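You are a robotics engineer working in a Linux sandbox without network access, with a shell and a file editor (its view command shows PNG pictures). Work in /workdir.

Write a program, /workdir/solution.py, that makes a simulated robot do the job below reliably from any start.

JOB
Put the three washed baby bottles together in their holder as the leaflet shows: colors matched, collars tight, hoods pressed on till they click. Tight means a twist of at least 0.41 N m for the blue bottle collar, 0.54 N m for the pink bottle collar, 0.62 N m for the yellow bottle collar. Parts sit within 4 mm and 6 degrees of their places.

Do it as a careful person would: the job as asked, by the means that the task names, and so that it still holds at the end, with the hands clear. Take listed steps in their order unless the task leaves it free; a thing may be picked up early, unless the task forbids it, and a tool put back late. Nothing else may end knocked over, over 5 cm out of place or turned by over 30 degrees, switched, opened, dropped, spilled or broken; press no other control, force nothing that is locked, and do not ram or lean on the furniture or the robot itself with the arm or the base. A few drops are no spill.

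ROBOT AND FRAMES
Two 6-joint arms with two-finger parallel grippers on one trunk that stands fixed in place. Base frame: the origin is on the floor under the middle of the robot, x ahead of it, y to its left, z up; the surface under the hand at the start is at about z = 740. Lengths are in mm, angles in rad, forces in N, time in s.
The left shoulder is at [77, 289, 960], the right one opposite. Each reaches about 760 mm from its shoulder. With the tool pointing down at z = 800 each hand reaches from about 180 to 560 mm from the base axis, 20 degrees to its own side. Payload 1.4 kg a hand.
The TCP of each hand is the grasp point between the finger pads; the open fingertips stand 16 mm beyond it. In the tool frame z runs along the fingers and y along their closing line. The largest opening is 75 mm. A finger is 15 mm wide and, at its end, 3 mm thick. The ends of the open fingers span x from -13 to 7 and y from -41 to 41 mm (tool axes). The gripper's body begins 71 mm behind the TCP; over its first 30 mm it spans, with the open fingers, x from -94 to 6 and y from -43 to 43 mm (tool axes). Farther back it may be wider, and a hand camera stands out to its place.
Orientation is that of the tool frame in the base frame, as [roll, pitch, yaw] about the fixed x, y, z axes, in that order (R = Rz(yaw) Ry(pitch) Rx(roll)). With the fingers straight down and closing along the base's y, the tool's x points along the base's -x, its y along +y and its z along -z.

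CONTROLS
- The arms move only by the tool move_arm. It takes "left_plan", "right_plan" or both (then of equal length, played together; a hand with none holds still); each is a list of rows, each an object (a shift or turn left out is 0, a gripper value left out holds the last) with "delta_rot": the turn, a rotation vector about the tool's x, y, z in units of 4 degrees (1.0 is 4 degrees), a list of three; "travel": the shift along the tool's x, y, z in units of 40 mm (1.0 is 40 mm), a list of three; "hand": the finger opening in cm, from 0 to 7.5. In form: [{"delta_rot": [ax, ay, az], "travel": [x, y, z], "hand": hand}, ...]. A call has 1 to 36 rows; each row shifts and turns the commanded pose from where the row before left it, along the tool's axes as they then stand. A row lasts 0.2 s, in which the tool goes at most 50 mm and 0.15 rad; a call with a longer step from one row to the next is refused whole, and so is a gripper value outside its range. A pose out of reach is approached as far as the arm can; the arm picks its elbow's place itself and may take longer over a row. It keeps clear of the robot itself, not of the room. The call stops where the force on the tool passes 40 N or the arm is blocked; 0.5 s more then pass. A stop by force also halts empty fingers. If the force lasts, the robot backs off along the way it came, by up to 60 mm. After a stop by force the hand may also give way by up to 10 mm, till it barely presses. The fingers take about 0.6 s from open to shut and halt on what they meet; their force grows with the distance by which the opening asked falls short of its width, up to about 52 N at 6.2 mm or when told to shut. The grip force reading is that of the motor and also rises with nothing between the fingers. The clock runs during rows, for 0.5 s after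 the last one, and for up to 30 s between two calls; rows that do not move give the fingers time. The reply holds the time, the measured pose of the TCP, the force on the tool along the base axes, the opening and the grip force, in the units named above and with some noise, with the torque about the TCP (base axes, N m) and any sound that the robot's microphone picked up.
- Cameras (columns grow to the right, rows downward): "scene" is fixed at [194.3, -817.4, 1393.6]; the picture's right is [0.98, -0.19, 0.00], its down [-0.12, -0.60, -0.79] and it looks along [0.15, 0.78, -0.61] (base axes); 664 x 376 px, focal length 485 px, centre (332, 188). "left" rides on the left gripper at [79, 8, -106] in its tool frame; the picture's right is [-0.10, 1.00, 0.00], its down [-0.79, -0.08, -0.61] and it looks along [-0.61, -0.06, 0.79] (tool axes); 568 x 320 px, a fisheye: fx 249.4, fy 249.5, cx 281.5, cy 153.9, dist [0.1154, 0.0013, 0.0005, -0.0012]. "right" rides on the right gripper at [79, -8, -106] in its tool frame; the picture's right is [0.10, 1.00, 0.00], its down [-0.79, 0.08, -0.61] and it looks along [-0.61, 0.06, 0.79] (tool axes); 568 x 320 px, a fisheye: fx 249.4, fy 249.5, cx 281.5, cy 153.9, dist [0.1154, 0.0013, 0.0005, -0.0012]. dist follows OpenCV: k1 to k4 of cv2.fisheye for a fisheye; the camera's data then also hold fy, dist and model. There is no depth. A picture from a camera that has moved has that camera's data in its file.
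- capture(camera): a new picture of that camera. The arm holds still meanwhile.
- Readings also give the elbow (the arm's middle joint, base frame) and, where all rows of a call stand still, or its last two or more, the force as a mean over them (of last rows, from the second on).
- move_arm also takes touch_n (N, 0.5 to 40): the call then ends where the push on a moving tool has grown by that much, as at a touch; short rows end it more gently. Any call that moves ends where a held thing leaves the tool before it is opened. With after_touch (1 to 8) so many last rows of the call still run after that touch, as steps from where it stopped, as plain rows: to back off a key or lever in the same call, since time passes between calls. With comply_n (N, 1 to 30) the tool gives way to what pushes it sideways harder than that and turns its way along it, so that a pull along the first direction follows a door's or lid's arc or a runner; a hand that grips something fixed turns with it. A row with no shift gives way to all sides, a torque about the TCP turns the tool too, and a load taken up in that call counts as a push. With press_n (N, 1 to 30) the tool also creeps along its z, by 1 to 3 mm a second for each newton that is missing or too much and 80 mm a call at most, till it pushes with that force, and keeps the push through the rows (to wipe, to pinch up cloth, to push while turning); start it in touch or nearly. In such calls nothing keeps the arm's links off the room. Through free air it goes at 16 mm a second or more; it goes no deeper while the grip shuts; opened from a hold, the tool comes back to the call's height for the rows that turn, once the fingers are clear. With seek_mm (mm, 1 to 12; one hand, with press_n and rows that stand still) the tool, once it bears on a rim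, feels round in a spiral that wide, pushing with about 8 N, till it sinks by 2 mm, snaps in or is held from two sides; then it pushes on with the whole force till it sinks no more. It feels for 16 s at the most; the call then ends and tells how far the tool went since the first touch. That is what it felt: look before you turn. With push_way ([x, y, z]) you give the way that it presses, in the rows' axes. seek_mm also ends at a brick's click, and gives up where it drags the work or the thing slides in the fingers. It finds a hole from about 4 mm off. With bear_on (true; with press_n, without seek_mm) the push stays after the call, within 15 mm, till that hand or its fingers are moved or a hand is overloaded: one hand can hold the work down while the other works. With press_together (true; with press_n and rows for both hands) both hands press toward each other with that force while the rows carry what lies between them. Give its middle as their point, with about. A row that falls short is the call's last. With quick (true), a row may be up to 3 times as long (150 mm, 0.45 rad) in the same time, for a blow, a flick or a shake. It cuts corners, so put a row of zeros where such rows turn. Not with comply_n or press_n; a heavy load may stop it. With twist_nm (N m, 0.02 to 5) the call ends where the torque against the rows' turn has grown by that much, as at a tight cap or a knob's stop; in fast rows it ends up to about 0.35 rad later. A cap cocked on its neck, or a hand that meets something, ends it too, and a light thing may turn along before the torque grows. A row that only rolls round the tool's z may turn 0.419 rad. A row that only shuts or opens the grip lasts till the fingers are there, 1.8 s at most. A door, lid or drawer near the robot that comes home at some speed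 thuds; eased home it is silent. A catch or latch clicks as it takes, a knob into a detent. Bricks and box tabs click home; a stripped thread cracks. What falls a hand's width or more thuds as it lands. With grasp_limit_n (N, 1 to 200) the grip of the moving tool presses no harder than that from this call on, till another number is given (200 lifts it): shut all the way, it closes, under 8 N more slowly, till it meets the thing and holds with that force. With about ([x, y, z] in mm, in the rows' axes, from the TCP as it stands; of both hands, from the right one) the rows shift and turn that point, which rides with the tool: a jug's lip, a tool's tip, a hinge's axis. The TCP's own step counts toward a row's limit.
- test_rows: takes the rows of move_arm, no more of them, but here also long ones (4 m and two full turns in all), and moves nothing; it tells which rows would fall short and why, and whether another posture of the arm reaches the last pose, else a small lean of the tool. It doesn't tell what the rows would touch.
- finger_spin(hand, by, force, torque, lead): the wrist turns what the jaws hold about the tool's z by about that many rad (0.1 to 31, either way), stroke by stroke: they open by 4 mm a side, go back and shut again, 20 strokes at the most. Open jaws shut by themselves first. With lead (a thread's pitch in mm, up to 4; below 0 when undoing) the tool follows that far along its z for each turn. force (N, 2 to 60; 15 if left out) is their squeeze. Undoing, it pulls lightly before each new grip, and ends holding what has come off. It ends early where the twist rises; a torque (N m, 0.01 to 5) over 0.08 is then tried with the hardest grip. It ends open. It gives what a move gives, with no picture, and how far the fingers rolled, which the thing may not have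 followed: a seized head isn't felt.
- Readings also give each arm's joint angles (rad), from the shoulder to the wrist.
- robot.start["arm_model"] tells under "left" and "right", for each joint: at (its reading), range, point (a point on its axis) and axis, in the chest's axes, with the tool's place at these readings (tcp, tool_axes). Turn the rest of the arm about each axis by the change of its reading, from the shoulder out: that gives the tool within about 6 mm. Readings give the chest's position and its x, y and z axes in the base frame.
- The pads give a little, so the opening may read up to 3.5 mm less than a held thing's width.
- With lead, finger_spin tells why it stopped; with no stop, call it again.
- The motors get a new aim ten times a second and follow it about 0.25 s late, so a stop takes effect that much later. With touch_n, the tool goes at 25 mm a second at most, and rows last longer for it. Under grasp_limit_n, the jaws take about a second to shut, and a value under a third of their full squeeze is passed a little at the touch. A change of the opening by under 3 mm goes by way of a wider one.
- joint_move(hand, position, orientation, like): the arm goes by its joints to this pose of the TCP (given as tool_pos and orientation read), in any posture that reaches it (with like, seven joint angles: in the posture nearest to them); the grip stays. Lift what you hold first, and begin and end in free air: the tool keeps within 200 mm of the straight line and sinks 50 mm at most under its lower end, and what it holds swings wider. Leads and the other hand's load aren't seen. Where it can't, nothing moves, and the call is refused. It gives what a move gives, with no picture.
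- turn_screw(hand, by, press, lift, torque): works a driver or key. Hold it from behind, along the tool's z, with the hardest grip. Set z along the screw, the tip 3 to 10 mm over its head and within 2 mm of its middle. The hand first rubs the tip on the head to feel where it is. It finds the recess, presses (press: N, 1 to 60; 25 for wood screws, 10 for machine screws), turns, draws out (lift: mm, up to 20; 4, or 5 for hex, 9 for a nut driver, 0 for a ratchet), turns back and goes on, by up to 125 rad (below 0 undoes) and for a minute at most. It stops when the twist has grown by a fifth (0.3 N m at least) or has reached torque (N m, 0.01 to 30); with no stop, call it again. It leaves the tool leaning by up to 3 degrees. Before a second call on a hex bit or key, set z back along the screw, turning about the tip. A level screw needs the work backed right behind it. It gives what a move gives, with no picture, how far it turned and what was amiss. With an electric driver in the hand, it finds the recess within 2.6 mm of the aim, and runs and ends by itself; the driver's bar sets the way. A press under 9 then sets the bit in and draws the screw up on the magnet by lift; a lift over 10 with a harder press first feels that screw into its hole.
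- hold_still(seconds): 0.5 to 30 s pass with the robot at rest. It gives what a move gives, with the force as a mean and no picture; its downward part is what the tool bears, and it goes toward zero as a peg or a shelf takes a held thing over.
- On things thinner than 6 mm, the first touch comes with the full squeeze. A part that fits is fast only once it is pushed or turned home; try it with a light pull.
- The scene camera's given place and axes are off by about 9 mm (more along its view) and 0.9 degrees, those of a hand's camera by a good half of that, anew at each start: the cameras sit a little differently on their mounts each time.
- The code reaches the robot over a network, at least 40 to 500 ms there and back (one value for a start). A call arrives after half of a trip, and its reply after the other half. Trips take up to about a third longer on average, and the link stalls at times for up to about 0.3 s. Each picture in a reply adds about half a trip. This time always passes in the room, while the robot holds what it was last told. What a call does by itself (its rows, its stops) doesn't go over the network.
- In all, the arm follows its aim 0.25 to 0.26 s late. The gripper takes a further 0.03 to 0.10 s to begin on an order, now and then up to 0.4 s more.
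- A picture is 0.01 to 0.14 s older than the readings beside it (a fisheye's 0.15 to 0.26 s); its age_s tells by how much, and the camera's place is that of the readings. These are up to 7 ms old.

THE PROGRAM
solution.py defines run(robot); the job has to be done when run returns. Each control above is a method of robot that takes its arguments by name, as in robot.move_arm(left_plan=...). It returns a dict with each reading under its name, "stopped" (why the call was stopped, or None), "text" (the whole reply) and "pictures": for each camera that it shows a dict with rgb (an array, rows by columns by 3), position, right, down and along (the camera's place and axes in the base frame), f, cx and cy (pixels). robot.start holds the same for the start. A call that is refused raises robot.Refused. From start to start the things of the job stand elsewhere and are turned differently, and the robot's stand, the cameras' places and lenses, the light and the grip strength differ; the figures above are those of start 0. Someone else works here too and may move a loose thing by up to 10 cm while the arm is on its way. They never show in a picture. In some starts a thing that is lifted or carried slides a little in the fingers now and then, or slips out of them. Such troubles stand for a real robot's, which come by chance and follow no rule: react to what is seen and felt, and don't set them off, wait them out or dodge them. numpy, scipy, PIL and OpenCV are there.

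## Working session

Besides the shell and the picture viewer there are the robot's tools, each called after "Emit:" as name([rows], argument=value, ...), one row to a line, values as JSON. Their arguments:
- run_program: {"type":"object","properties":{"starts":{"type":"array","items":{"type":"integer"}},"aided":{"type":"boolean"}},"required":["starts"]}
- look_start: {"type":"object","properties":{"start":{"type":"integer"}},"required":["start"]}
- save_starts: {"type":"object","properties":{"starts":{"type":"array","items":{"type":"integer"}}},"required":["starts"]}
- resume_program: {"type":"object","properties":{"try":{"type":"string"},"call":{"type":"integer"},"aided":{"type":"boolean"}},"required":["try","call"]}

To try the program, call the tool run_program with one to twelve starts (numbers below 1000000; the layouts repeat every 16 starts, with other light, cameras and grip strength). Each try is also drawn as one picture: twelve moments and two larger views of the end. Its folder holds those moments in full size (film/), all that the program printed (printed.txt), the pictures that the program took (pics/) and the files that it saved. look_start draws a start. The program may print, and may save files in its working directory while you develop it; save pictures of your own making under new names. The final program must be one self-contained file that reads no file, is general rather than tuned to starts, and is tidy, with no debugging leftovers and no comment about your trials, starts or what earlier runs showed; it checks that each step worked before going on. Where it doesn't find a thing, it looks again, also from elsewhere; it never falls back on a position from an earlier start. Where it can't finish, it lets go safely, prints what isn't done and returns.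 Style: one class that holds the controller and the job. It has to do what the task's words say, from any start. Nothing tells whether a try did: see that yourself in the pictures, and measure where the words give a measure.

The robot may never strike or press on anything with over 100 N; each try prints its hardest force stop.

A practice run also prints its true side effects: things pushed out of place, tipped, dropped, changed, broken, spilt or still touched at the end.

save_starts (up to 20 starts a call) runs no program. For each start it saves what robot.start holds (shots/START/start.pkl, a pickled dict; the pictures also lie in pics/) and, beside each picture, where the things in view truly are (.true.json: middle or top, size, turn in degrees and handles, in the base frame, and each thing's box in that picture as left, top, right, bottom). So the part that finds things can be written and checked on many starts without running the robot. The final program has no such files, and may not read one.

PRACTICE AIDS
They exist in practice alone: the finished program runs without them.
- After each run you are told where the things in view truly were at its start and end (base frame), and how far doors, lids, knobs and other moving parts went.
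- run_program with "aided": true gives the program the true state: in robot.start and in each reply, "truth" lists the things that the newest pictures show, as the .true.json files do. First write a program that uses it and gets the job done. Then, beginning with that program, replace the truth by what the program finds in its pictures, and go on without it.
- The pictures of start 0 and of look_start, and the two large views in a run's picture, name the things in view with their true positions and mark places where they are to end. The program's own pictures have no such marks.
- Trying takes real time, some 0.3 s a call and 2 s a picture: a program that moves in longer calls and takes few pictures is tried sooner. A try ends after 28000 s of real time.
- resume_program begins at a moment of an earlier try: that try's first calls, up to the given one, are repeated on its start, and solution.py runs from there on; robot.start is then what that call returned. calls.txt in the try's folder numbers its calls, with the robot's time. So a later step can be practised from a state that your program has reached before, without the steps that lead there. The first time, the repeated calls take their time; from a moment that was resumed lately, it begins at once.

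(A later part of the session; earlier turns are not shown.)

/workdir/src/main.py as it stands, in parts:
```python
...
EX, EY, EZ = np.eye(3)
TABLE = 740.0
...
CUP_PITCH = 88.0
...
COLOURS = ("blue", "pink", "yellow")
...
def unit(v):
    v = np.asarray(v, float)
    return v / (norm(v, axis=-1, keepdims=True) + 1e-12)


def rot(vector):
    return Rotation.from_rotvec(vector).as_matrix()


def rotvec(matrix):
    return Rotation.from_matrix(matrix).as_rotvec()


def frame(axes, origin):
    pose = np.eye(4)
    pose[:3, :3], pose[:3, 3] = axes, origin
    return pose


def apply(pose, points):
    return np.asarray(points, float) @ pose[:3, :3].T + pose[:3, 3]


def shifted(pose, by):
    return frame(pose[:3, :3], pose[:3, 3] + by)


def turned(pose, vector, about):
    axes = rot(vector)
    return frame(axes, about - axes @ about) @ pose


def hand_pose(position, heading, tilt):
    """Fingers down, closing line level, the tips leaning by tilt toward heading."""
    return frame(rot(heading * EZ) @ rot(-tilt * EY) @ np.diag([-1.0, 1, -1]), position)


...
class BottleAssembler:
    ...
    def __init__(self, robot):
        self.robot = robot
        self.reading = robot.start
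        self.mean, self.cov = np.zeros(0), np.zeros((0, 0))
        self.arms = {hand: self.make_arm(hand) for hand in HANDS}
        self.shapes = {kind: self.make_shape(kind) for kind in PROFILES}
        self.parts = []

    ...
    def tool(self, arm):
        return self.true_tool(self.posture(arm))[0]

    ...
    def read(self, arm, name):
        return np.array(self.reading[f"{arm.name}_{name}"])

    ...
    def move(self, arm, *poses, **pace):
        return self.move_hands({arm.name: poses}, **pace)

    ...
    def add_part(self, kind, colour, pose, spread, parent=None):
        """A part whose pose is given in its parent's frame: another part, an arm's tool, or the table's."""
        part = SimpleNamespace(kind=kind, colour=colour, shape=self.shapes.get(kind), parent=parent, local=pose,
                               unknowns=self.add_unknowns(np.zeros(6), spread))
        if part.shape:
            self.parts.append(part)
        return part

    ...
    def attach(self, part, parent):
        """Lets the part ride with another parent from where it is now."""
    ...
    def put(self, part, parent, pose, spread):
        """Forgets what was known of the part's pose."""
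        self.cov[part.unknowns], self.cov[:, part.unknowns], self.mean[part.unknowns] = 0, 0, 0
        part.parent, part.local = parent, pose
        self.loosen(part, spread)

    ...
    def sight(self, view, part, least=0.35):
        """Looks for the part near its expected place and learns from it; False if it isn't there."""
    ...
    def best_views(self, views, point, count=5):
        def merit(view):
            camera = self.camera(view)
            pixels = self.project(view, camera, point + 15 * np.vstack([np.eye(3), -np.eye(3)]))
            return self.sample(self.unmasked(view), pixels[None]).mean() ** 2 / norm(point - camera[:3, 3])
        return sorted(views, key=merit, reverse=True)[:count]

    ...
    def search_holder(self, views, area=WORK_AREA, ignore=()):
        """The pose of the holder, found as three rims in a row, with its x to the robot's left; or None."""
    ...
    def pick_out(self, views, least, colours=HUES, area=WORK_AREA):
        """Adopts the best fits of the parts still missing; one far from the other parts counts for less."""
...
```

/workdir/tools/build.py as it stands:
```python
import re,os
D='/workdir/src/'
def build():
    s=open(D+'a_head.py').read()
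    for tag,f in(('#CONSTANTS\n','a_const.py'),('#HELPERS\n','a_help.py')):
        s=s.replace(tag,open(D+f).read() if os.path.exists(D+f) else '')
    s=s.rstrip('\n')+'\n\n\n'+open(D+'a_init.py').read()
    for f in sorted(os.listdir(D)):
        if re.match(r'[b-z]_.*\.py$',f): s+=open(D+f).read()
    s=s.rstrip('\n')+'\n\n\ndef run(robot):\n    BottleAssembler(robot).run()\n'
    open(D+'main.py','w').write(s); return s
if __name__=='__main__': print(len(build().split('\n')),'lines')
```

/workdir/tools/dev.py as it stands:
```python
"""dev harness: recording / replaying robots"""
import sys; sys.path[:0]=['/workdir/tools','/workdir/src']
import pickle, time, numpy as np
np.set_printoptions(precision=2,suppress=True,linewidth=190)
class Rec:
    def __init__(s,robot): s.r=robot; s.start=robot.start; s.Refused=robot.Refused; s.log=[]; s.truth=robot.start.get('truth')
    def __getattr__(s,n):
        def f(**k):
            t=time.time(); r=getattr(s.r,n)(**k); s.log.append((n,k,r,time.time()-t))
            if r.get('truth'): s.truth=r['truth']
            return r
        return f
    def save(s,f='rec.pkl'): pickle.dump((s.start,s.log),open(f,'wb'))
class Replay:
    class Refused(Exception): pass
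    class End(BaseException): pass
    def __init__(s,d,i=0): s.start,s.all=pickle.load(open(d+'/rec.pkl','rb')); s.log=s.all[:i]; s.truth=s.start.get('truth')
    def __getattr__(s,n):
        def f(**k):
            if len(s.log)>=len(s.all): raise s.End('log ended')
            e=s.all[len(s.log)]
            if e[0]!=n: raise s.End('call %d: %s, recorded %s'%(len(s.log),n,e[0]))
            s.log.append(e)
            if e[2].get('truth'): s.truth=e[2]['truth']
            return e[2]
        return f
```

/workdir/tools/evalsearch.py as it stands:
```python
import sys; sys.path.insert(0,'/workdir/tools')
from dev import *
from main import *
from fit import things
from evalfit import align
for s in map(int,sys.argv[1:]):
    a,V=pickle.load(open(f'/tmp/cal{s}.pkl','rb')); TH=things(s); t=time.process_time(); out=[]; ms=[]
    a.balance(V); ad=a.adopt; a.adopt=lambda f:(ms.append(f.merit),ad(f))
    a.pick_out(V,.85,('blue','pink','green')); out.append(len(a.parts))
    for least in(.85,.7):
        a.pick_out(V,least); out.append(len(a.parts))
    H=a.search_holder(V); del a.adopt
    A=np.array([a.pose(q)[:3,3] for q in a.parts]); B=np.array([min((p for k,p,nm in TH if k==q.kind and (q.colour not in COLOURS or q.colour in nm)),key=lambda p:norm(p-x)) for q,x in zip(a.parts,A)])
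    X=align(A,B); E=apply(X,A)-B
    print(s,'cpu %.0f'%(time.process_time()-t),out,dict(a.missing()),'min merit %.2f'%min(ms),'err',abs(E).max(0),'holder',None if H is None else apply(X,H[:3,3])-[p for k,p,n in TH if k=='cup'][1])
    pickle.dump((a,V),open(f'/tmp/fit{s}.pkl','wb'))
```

View /workdir/view/a.png

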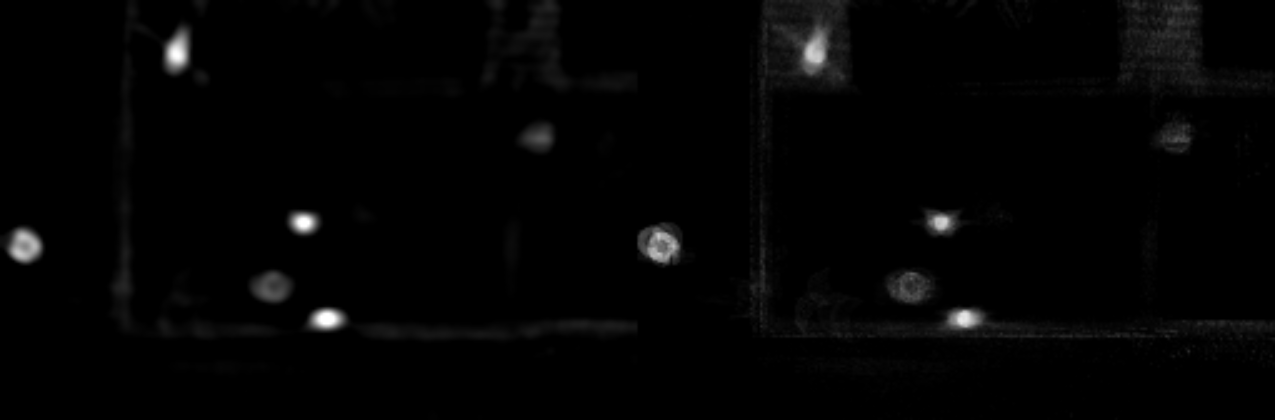

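```bash
cd /workdir
cat >> src/a_const.py <<'E'

# Height of a part's foot over its parent's foot where the two begin to engage, and when it is home.
ENTRY = {"bottle": 36.0, "vent": 105.0, "nipple": 118.0, "collar": 130.0, "hood": 145.0}
SEAT = {"bottle": 6.0, "vent": 43.0, "nipple": 108.0, "collar": 94.0, "hood": 108.0}
THREAD = 6.0
TIGHT = {"blue": 0.41, "pink": 0.54, "yellow": 0.62}

# Per kind: the fingers' lowest corner over the part's foot, how far beyond the TCP the part's axis
# passes, the opening to approach with, and the width when held.
GRASPS = {"bottle": (50.0, 0.0, 70.0, 51.0), "vent": (66.0, 9.0, 40.0, 16.3), "nipple": (4.5, 7.0, 50.0, 26.2),
          "collar": (2.5, 7.0, 68.0, 48.5), "hood": (3.5, 5.0, 68.0, 47.9)}
TILTS = (0.35, 0.5, 0.65, 0.8, 0.92)

# Balls that fill a hand with its gripper shut (x, y, z, radius); the fingers' are on the +y side.
FINGER_BALLS = np.array([(-4, 1.5, 13, 2), (4, 1.5, 13, 2), (-15, 4, -2, 4), (3, 4, -2, 4), (-25, 6.5, -20, 6.5),
                         (1, 6.5, -20, 6.5), (-47, 11, -50, 11), (-24, 11, -50, 11), (-3, 11, -50, 11),
                         (-78, 12, -66, 12), (-42, 12, -66, 12), (-6, 12, -66, 12)])
BODY_BALLS = np.array([(x, y, -79, 12) for x in (-77, -41, -5) for y in (-37, 0, 37)]
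                      + [(-43, 0, z, 34) for z in (-115, -155, -195, -235)]
                      + [(20, 0, -120, 10), (55, 0, -120, 10), (88, 0, -117, 21)])

# Half length, half width and height of the things that are not round.
BLOCKS = {"holder": (128.0, 40.0, 8.0), "rack": (85.0, 32.0, 74.0)}
CRUISE = 865.0
E
cat > src/g_plan.py <<'E'
    # ---------------------------------------------------------------- planning

    def riders(self, thing):
        """The thing and all parts that it carries."""
        return [thing] + [rider for part in self.parts if part.parent is thing for rider in self.riders(part)]

    def obstacles(self, ignore=()):
        """Rounded blocks on the table, as rows of x, y, heading, half length, half width, rounding and top."""
        carried = [part for arm in self.arms.values() for part in self.riders(arm)]
        rows = []
        for part in self.parts + self.stands:
            pose = self.pose(part)
            if any(part is each for each in [*ignore, *carried]):
                continue
            if part.shape:
                half = pose[:3, 2] * part.shape.height / 2
                middle, sideways = pose[:3, 3] + half, norm(pose[:2, 2])
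                rows.append([*middle[:2], np.arctan2(half[1], half[0]), norm(half[:2]), 0, part.shape.radius,
                             middle[2] + abs(half[2]) + part.shape.radius * sideways])
            else:
                length, width, height = BLOCKS[part.kind]
                rows.append([*pose[:2, 3], np.arctan2(pose[1, 0], pose[0, 0]), length, width, 0, TABLE + height])
        return np.array(rows + self.surroundings)

    def note_surroundings(self):
        """The robot's own stand, and the neighbours' work on either side of the parts."""
        spread = [self.pose(part)[1, 3] for part in self.parts]
        self.surroundings = [[-50, 0, 0, 200, 600, 0, 925], [500, max(spread) + 380, 0, 500, 300, 0, 830],
                             [500, min(spread) - 380, 0, 500, 300, 0, 830]]

    def balls(self, arm, opening, load=True):
        """Balls, in the tool's frame, that fill the hand, and what it carries."""
        finger = FINGER_BALLS + [0, opening / 2, 0, 0]
        balls = [finger, finger * [1, -1, 1, 1], BODY_BALLS]
        for part in self.riders(arm)[1:] if load else ():
            rim = [(part.shape.radius * np.cos(angle), part.shape.radius * np.sin(angle), height)
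                   for angle in np.arange(8) * np.pi / 4 for height in (0, part.shape.height)]
            balls.append(np.c_[apply(inv(self.tool(arm)) @ self.pose(part), rim), np.zeros(len(rim))])
        return np.vstack(balls)

    @staticmethod
    def gaps(pose, balls, obstacles):
        """For each ball and obstacle, the room between them sideways and upward."""
        points = apply(pose, balls[:, :3])
        x, y, heading, length, width, rounding, top = obstacles.T
        local = ((points[:, 0] + 1j * points[:, 1])[:, None] - x - 1j * y) * np.exp(-1j * heading)
        aside = np.hypot(np.maximum(abs(local.real) - length, 0), np.maximum(abs(local.imag) - width, 0))
        return aside - rounding - balls[:, 3:], points[:, 2:] - top - balls[:, 3:]

    @staticmethod
    def grasp_pose(kind, foot, heading, tilt):
        lowest, depth = GRASPS[kind][:2]
        pose = hand_pose(foot + EZ * (lowest + (14.5 - depth) * np.cos(tilt) + 4 * np.sin(tilt)), heading, tilt)
        return shifted(pose, -depth * pose[:3, 2])

    @staticmethod
    def bearing(arm, point):
        return np.arctan2(point[1] - arm.points[0, 1], point[0] - arm.points[0, 0])

    def ease(self, arm, pose, balls, obstacles, rise):
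        """Up to 1, how well the hand fits at pose and rise above it; below 0 it collides or cannot reach."""
        leeway = min(self.leeway(arm, pose), self.leeway(arm, shifted(pose, rise * EZ)))
        if leeway < 0:
            return leeway - 1
        over_table = apply(pose, BODY_BALLS[-1, :3])[2] - BODY_BALLS[-1, 3] - TABLE
        return min(1, leeway / 0.1, (min(np.maximum(*self.gaps(pose, balls, obstacles)).min(), over_table + 8) - 1) / 18)

    def approaches(self, kind, foot, rise, ignore):
        """For each hand and tilt, headings from which a part at foot might be held, and the ease of each."""
        obstacles, table = self.obstacles(ignore), {}
        for (hand, arm), tilt in product(self.arms.items(), TILTS):
            balls = self.balls(arm, GRASPS[kind][2], load=False)
            headings = self.bearing(arm, foot) + SWINGS
            table[hand, tilt] = headings, np.array([
                self.ease(arm, self.grasp_pose(kind, foot, heading, tilt), balls, obstacles, rise)
                for heading in headings])
        return table

    def best_approaches(self, kind, foot, rise, ignore):
        return {way: (ease[best], headings[best])
                for way, (headings, ease) in self.approaches(kind, foot, rise, ignore).items()
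                for best in [(ease - 0.12 * abs(SWINGS)).argmax()]}

    def ways_from(self, part):
        rise = part.shape.height - GRASPS[part.kind][0] + 20
        return self.best_approaches(part.kind, self.pose(part)[:3, 3], rise, self.stack_of(part))

    def ways_to(self, kind, parent):
        foot = apply(self.pose(parent), SEAT[kind] * EZ)
        return self.best_approaches(kind, foot, ENTRY[kind] - SEAT[kind] + 20, self.stack_of(parent))

    def stack_of(self, part):
        """The parts that stand or lie on one axis with this one."""
        while getattr(part.parent, "shape", None):
            part = part.parent
        return self.riders(part)

    @staticmethod
    def route(sources, targets):
        """The best hand and tilt for both ends of a move."""
        def merit(way):
            eases = sources[way][0], targets[way][0]
            return min(eases) + 0.1 * sum(eases) - 0.3 * abs(way[1] - 0.5)
        way = max(sources, key=merit)
        return SimpleNamespace(hand=way[0], tilt=way[1], take=sources[way][1], give=targets[way][1], merit=merit(way),
                               ease=min(sources[way][0], targets[way][0]))

    def within_reach(self, arm, pose):
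        inward = unit((arm.points[0] - pose[:3, 3]) * [1, 1, 0])
        tries = (shifted(pose, inward * distance) for distance in range(0, 100, 10))
        return next((each for each in tries if self.leeway(arm, each) > -0.02), pose)

    def way_over(self, arm, goal, opening):
        """Poses that lead the hand and its load up, round the arm's base over all things, and down to goal."""
        start, pivot = self.tool(arm), arm.points[0]
        obstacles, balls = self.obstacles(), self.balls(arm, opening)
        swing = self.bearing(arm, goal[:3, 3]) - self.bearing(arm, start[:3, 3])
        end = turned(goal, -swing * EZ, pivot)
        shift, spin = (end - start)[:3, 3], rotvec(end[:3, :3] @ start[:3, :3].T)
        count = int(max(norm((goal - start)[:2, 3]) / 28, (norm(spin) + abs(swing)) / 0.1)) + 1
        cruise = CRUISE if norm((goal - start)[:2, 3]) > 60 else TABLE

        def lifted(pose):
            aside, above = self.gaps(pose, balls, obstacles)
            return shifted(pose, EZ * max(0, (14 - above[aside < 14]).max(initial=0)))

        path = [lifted(turned(frame(rot(spin * s) @ start[:3, :3], start[:3, 3] + shift * s), swing * s * EZ, pivot))
                for s in np.linspace(0, 1, count + 1)]
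        ends = [self.within_reach(arm, path[0]), self.within_reach(arm, path[-1])]
        path = [shifted(pose, EZ * max(0, cruise - (apply(pose, balls[:, :3])[:, 2] - balls[:, 3]).min()))
                for pose in path]
        heights = np.array([lifted(self.within_reach(arm, pose))[2, 3] for pose in path])
        heights = np.minimum(np.maximum.accumulate(heights), np.maximum.accumulate(heights[::-1])[::-1])
        path = [self.within_reach(arm, shifted(pose, EZ * (height - pose[2, 3]))) for pose, height in zip(path, heights)]
        return [ends[0], *path, ends[1], goal]

E
sed -i 's/^TILTS = .*/&\nSWINGS = np.arange(-1.5, 1.51, 0.15)/' src/a_const.py
sed -i 's/^        self.parts = \[\]/        self.parts, self.stands, self.surroundings = [], [], []/' src/a_init.py
cat >> src/f_search.py <<'E'

    def adopt_holder(self, views, pose):
        self.holder = self.add_part("holder", None, pose, [3, 3, 0.3, 0.002, 0.002, 0.03])
        self.cups = {colour: self.add_part("cup", colour, frame(np.eye(3), way * CUP_PITCH * EX), [0.05] * 3 + [1e-4] * 3,
                                           self.holder) for colour, way in zip(COLOURS, (1, 0, -1))}
        for cup in self.cups.values():
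            for view in self.best_views(views, self.pose(cup)[:3, 3]):
                self.sight(view, cup)

    def adopt_rack(self):
        """The rack stands under the row of vents."""
        vents = [part for part in self.parts if part.kind == "vent"]
        feet = np.array([self.pose(vent)[:2, 3] for vent in vents])
        along = np.linalg.svd(feet - feet.mean(0))[2][0]
        pose = frame(rot(np.arctan2(along[1], along[0]) * EZ), [*feet.mean(0), TABLE])
        rack = self.add_part("rack", None, pose, [0.01] * 3 + [1e-4] * 3)
        for vent in vents:
            self.attach(vent, rack)

E
python - <<'E'
s=open('/workdir/src/e_parts.py').read()
s=s.replace("""        if part.shape:
            self.parts.append(part)
""","""        (self.parts if part.shape else self.stands).append(part)
""")
open('/workdir/src/e_parts.py','w').write(s)
E
python tools/build.py
cat > tools/evalplan.py <<'E'
import sys; sys.path.insert(0,'/workdir/tools')
from dev import *
from main import *
def load(s):
    a,V=pickle.load(open(f'/tmp/fit{s}.pkl','rb')); a.stands=[]; a.pick_out(V,.5); a.adopt_holder(V,a.search_holder(V)); a.adopt_rack(); a.note_surroundings(); return a,V
if __name__=='__main__':
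  for s in map(int,sys.argv[1:]):
    a,V=load(s); t=time.process_time(); line=''; B={}; pickle.dump(a,open(f'/tmp/world{s}.pkl','wb'))
    for kind in('bottle','vent','nipple','collar','hood'):
        todo=list(COLOURS); line+=' |'+kind[0]
        while todo:
            loose=[p for p in a.parts if p.kind==kind and not getattr(p.parent,'shape',None)]
            S=[a.ways_from(p) for p in loose]; par={c:a.cups[c] if kind=='bottle' else B[c] for c in todo}; Tg={c:a.ways_to(kind,par[c]) for c in todo}
            r,p,c=max(((a.route(w,Tg[c]),p,c) for w,p in zip(S,loose) for c in todo if p.colour==c or p.colour not in COLOURS),key=lambda x:x[0].merit)
            line+=' %s%s%d:%.1f'%(c[0],r.hand[0].upper(),r.tilt*100,r.ease)
            if r.ease<.3: line+='(%.1f,%.1f)'%(max(v[0] for v in S[[q is p for q in loose].index(True)].values()),max(v[0] for v in Tg[c].values()))
            a.put(p,par[c],frame(np.eye(3),SEAT[kind]*EZ),[.1]*6); todo.remove(c)
            if kind=='bottle': B[c]=p
    print(s,line,'cpu %.0f'%(time.process_time()-t))
E
export OMP_NUM_THREADS=1 OPENBLAS_NUM_THREADS=1; (python tools/evalplan.py 0 1 2 3 4 5 6 7 &  python tools/evalplan.py 8 9 10 11 12 13 14 15; wait)
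```

```text
1042 lines
8  |b pR50:1.0 yR92:1.0 bL80:0.8 |v yR50:0.1(0.1,1.0) pR65:0.1(0.1,1.0) bR80:0.1(0.1,1.0) |n pR50:1.0 yR50:1.0 bR80:-0.9(-0.9,1.0) |c yR50:1.0 bL80:1.0 pR80:0.9 |h yR50:1.0 bR80:1.0 pR65:0.6 cpu 4
9  |b yL65:1.0 pL65:1.0 bL92:1.0 |v pR80:0.1(0.1,1.0) yR80:0.1(0.1,1.0) bR80:0.1(0.1,1.0) |n bL50:1.0 pL50:1.0 yR80:0.4 |c pL50:1.0 bL50:1.0 yR80:1.0 |h bL50:1.0 pL50:1.0 yR80:1.0 cpu 3
10  |b bL50:1.0 yR65:1.0 pL50:0.8 |v pR50:0.1(0.1,1.0) yR50:0.1(0.1,1.0) bR65:0.1(0.1,1.0) |n bL50:1.0 pR50:1.0 yR65:-0.0(-0.0,1.0) |c bL50:1.0 yR50:1.0 pR50:0.9 |h pR50:1.0 yR50:1.0 bL65:1.0 cpu 5
11  |b bL50:1.0 yL65:1.0 pL65:0.6 |v yR65:0.1(0.1,1.0) bL65:0.1(0.1,1.0) pR92:0.1(0.1,1.0) |n bL50:1.0 pL50:1.0 yL65:1.0 |c bL50:1.0 yL65:1.0 pL80:0.9 |h pL65:1.0 yL80:1.0 bL80:1.0 cpu 5
12  |b bL50:1.0 yR65:1.0 pL65:0.6 |v pR50:0.1(0.1,1.0) yR50:0.1(0.1,1.0) bR65:0.1(0.1,1.0) |n bL50:1.0 pR50:1.0 yL80:0.6 |c bL50:1.0 pR50:1.0 yR50:1.0 |h pR50:1.0 bL80:1.0 yR80:1.0 cpu 5
13  |b bL50:1.0 yL50:1.0 pL35:1.0 |v yR50:0.1(0.1,1.0) bL65:0.1(0.1,1.0) pR65:0.1(0.1,1.0) |n bL50:1.0 pL50:1.0 yL50:1.0 |c pL50:1.0 bL50:1.0 yR50:1.0 |h bL50:1.0 pL50:1.0 yR50:1.0 cpu 6
14  |b pL50:1.0 bL50:1.0 yR80:0.8 |v yR50:0.1(0.1,1.0) pR65:0.1(0.1,1.0) bR80:0.1(0.1,1.0) |n bL50:1.0 pR50:0.9 yL80:0.3(0.3,1.0) |c bL50:1.0 yR50:1.0 pL65:0.9 |h yR50:1.0 pL65:1.0 bL65:1.0 cpu 5
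15  |b bL80:0.8 yR92:0.6 pL92:0.5 |v bL80:0.1(0.1,1.0) yR80:0.1(0.1,1.0) pR92:0.1(0.1,1.0) |n bL65:1.0 pL80:1.0 yL50:-1.0(1.0,1.0) |c bL65:1.0 yR80:1.0 pR80:0.7 |h yR80:1.0 bL80:1.0 pL80:0.1(1.0,0.8) cpu 5
0  |b bL50:1.0 yR50:1.0 pL50:0.6 |v bR50:0.1(0.1,1.0) pR50:0.1(0.1,1.0) yR50:0.1(0.1,1.0) |n bR80:1.0 pR65:0.8 yR35:0.2(0.2,1.0) |c pR50:1.0 bL50:1.0 yR50:1.0 |h bR50:1.0 yR50:1.0 pR50:1.0 cpu 4
1  |b bL50:1.0 yL50:1.0 pL50:0.7 |v yR50:0.1(0.1,1.0) bL65:0.1(0.1,1.0) pR65:0.1(0.1,1.0) |n bL50:1.0 pL35:1.0 yL50:0.4 |c pL50:1.0 yR50:1.0 bL50:1.0 |h pL50:1.0 bL50:1.0 yR50:1.0 cpu 4
2  |b yR50:1.0 bR65:1.0 pR92:0.4 |v yR50:0.1(0.1,1.0) pR65:0.1(0.1,1.0) bR65:0.1(0.1,1.0) |n pR50:1.0 yR50:1.0 bR80:0.6 |c yR50:1.0 bR65:1.0 pR80:0.9 |h yR50:1.0 bR65:1.0 pR65:0.6 cpu 4
3  |b bL50:1.0 yR65:1.0 pL50:0.7 |v bR50:0.1(0.1,1.0) pR50:0.1(0.1,1.0) yR50:0.1(0.1,1.0) |n bL50:1.0 pL50:1.0 yR50:1.0 |c bL50:1.0 pR50:1.0 yR50:1.0 |h pR50:1.0 yR50:1.0 bR50:1.0 cpu 5
4  |b pL50:1.0 bL50:1.0 yL50:1.0 |v bL50:0.1(0.1,1.0) pL50:0.1(0.1,1.0) yL65:0.1(0.1,1.0) |n bL50:1.0 pL50:1.0 yL50:1.0 |c bL50:1.0 pL50:1.0 yL50:1.0 |h bL50:1.0 pL50:1.0 yL50:1.0 cpu 6
5  |b bL50:1.0 yL80:1.0 pL50:0.8 |v yR50:0.1(0.1,1.0) pR65:0.1(0.1,1.0) bR80:0.1(0.1,1.0) |n bL50:1.0 pR50:1.0 yL80:1.0 |c bL50:1.0 yR50:1.0 pL65:1.0 |h yR50:1.0 pL65:1.0 bL65:1.0 cpu 5
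6  |b bL65:1.0 yR65:1.0 pL92:0.4 |v yR65:0.1(0.1,1.0) pR80:0.1(0.1,1.0) bL65:-1.0(0.1,1.0) |n bL50:1.0 pL65:1.0 yL92:0.2(0.2,1.0) |c bL50:1.0 yR65:1.0 pL80:0.9 |h yR65:1.0 pL80:0.9 bR92:-0.4(1.0,1.0) cpu 5
7  |b pL50:1.0 bL50:1.0 yR50:1.0 |v bR50:0.1(0.1,1.0) pR50:0.1(0.1,1.0) yR50:0.1(0.1,1.0) |n bL50:1.0 pL50:1.0 yR65:1.0 |c bL50:1.0 pL50:1.0 yR50:1.0 |h pL50:1.0 yR50:1.0 bR50:1.0 cpu 5
```

```bash
cd /workdir; python - <<'E'
s=open('/workdir/src/g_plan.py').read()
s=s.replace("""        over_table = apply(pose, BODY_BALLS[-1, :3])[2] - BODY_BALLS[-1, 3] - TABLE
        return min(1, leeway / 0.1, (min(np.maximum(*self.gaps(pose, balls, obstacles)).min(), over_table + 8) - 1) / 18)
""","""        aside, above = self.gaps(pose, balls, obstacles)
        over_table = apply(pose, BODY_BALLS[-1, :3])[2] - BODY_BALLS[-1, 3] - TABLE
        return min(1, leeway / 0.1, np.maximum(aside - 1, 2.5 * above).min() / 18, (over_table + 7) / 18)
""")
open('/workdir/src/g_plan.py','w').write(s)
E
python tools/build.py; cat > /tmp/v.py <<'E'
import sys; sys.path.insert(0,'/workdir/tools')
from dev import *
from main import *
a=pickle.load(open('/tmp/world0.pkl','rb')); L,R=a.arms['left'],a.arms['right']
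print(L.limits.T)
for x in (330,370,420):
  for bt,bh in ((1.3,45),(1.45,35)):
    for ct in(.5,.8):
        row=''
        for h in (.9,1.1,1.3,1.5,1.7,1.9):
            foot=np.array([x,0,885.]); C=a.grasp_pose('collar',foot+90*EZ,h,ct); B=hand_pose(foot+bh*EZ,-h,bt)
            b1,b2=a.balls(R,49),a.balls(L,75); d=(norm(apply(C,b1[:,:3])[:,None]-apply(B,b2[:,:3]),axis=2)-b1[:,3:]-b2[:,3]).min()
            row+=' | %.1f: %.2f %.2f %3.0f'%(h,a.leeway(R,C),a.leeway(L,B),d)
        print(x,bt,ct,row)
# hard nipples, now and with bottles in the holder
for s in range(16):
    a=pickle.load(open(f'/tmp/world{s}.pkl','rb')); N=[p for p in a.parts if p.kind=='nipple']
    now=[max((v[0],k) for k,v in a.ways_from(p).items()) for p in N]
    for c in COLOURS:
        b=[p for p in a.parts if p.kind=='bottle' and p.colour==c][0]; a.put(b,a.cups[c],frame(np.eye(3),6*EZ),[.1]*6)
        v=[p for p in a.parts if p.kind=='vent' and p.parent.kind=='rack'][0]; a.put(v,b,frame(np.eye(3),43*EZ),[.1]*6)
    for p,n in zip(N,now):
        l=max((v[0],k) for k,v in a.ways_from(p).items())
        if l[0]<.8: print(s,a.pose(p)[:2,3].round(),'now %.2f'%n[0],n[1],'later %.2f'%l[0],l[1])
E
python /tmp/v.py
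```

```text
1043 lines
[[-2.58 -1.54  0.03 -1.54  0.03 -2.06]
 [ 3.02  2.06  3.05  1.54  3.11  2.06]]
330 1.3 0.5  | 0.9: 0.33 0.39   4 | 1.1: 0.33 0.42   9 | 1.3: 0.32 0.50  15 | 1.5: 0.31 0.55  17 | 1.7: 0.29 0.41  16 | 1.9: 0.27 0.27  16
330 1.3 0.8  | 0.9: 0.43 0.39  -5 | 1.1: 0.43 0.42  13 | 1.3: 0.41 0.50  17 | 1.5: 0.39 0.55  19 | 1.7: 0.36 0.41  19 | 1.9: 0.32 0.27  16
330 1.45 0.5  | 0.9: 0.33 0.26  22 | 1.1: 0.33 0.29  25 | 1.3: 0.32 0.35  27 | 1.5: 0.31 0.48  30 | 1.7: 0.29 0.31  28 | 1.9: 0.27 0.13  27
330 1.45 0.8  | 0.9: 0.43 0.26  15 | 1.1: 0.43 0.29  25 | 1.3: 0.41 0.35  27 | 1.5: 0.39 0.48  30 | 1.7: 0.36 0.31  28 | 1.9: 0.32 0.13  27
370 1.3 0.5  | 0.9: 0.30 0.50   4 | 1.1: 0.29 0.55   9 | 1.3: 0.28 0.54  15 | 1.5: 0.26 0.51  17 | 1.7: 0.24 0.37  16 | 1.9: 0.21 0.25  16
370 1.3 0.8  | 0.9: 0.41 0.50  -5 | 1.1: 0.40 0.55  13 | 1.3: 0.38 0.54  17 | 1.5: 0.35 0.51  19 | 1.7: 0.31 0.37  19 | 1.9: 0.27 0.25  16
370 1.45 0.5  | 0.9: 0.30 0.30  22 | 1.1: 0.29 0.34  25 | 1.3: 0.28 0.42  27 | 1.5: 0.26 0.49  30 | 1.7: 0.24 0.27  28 | 1.9: 0.21 0.10  27
370 1.45 0.8  | 0.9: 0.41 0.30  15 | 1.1: 0.40 0.34  25 | 1.3: 0.38 0.42  27 | 1.5: 0.35 0.49  30 | 1.7: 0.31 0.27  28 | 1.9: 0.27 0.10  27
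420 1.3 0.5  | 0.9: 0.24 0.53   4 | 1.1: 0.23 0.52   9 | 1.3: 0.21 0.49  15 | 1.5: 0.19 0.46  17 | 1.7: 0.15 0.34  16 | 1.9: 0.01 0.24  16
420 1.3 0.8  | 0.9: 0.36 0.53  -5 | 1.1: 0.35 0.52  13 | 1.3: 0.33 0.49  17 | 1.5: 0.29 0.46  19 | 1.7: 0.24 0.34  19 | 1.9: 0.18 0.24  16
420 1.45 0.5  | 0.9: 0.24 0.37  22 | 1.1: 0.23 0.42  25 | 1.3: 0.21 0.52  27 | 1.5: 0.19 0.43  30 | 1.7: 0.15 0.22  28 | 1.9: 0.01 0.09  27
420 1.45 0.8  | 0.9: 0.36 0.37  15 | 1.1: 0.35 0.42  25 | 1.3: 0.33 0.52  27 | 1.5: 0.29 0.43  30 | 1.7: 0.24 0.22  28 | 1.9: 0.18 0.09  27
0 [ 352. -391.] now 0.62 ('right', 0.35) later 0.62 ('right', 0.35)
0 [587. -32.] now 1.00 ('right', 0.5) later 0.78 ('right', 0.65)
1 [601. 111.] now 1.00 ('left', 0.5) later 0.39 ('left', 0.8)
6 [737. 192.] now 0.18 ('left', 0.92) later 0.18 ('left', 0.92)
8 [669. -25.] now 0.74 ('right', 0.8) later -0.93 ('right', 0.8)
10 [626. -41.] now 0.96 ('right', 0.8) later -0.03 ('right', 0.65)
14 [624. 108.] now 0.97 ('left', 0.65) later 0.30 ('left', 0.8)
```

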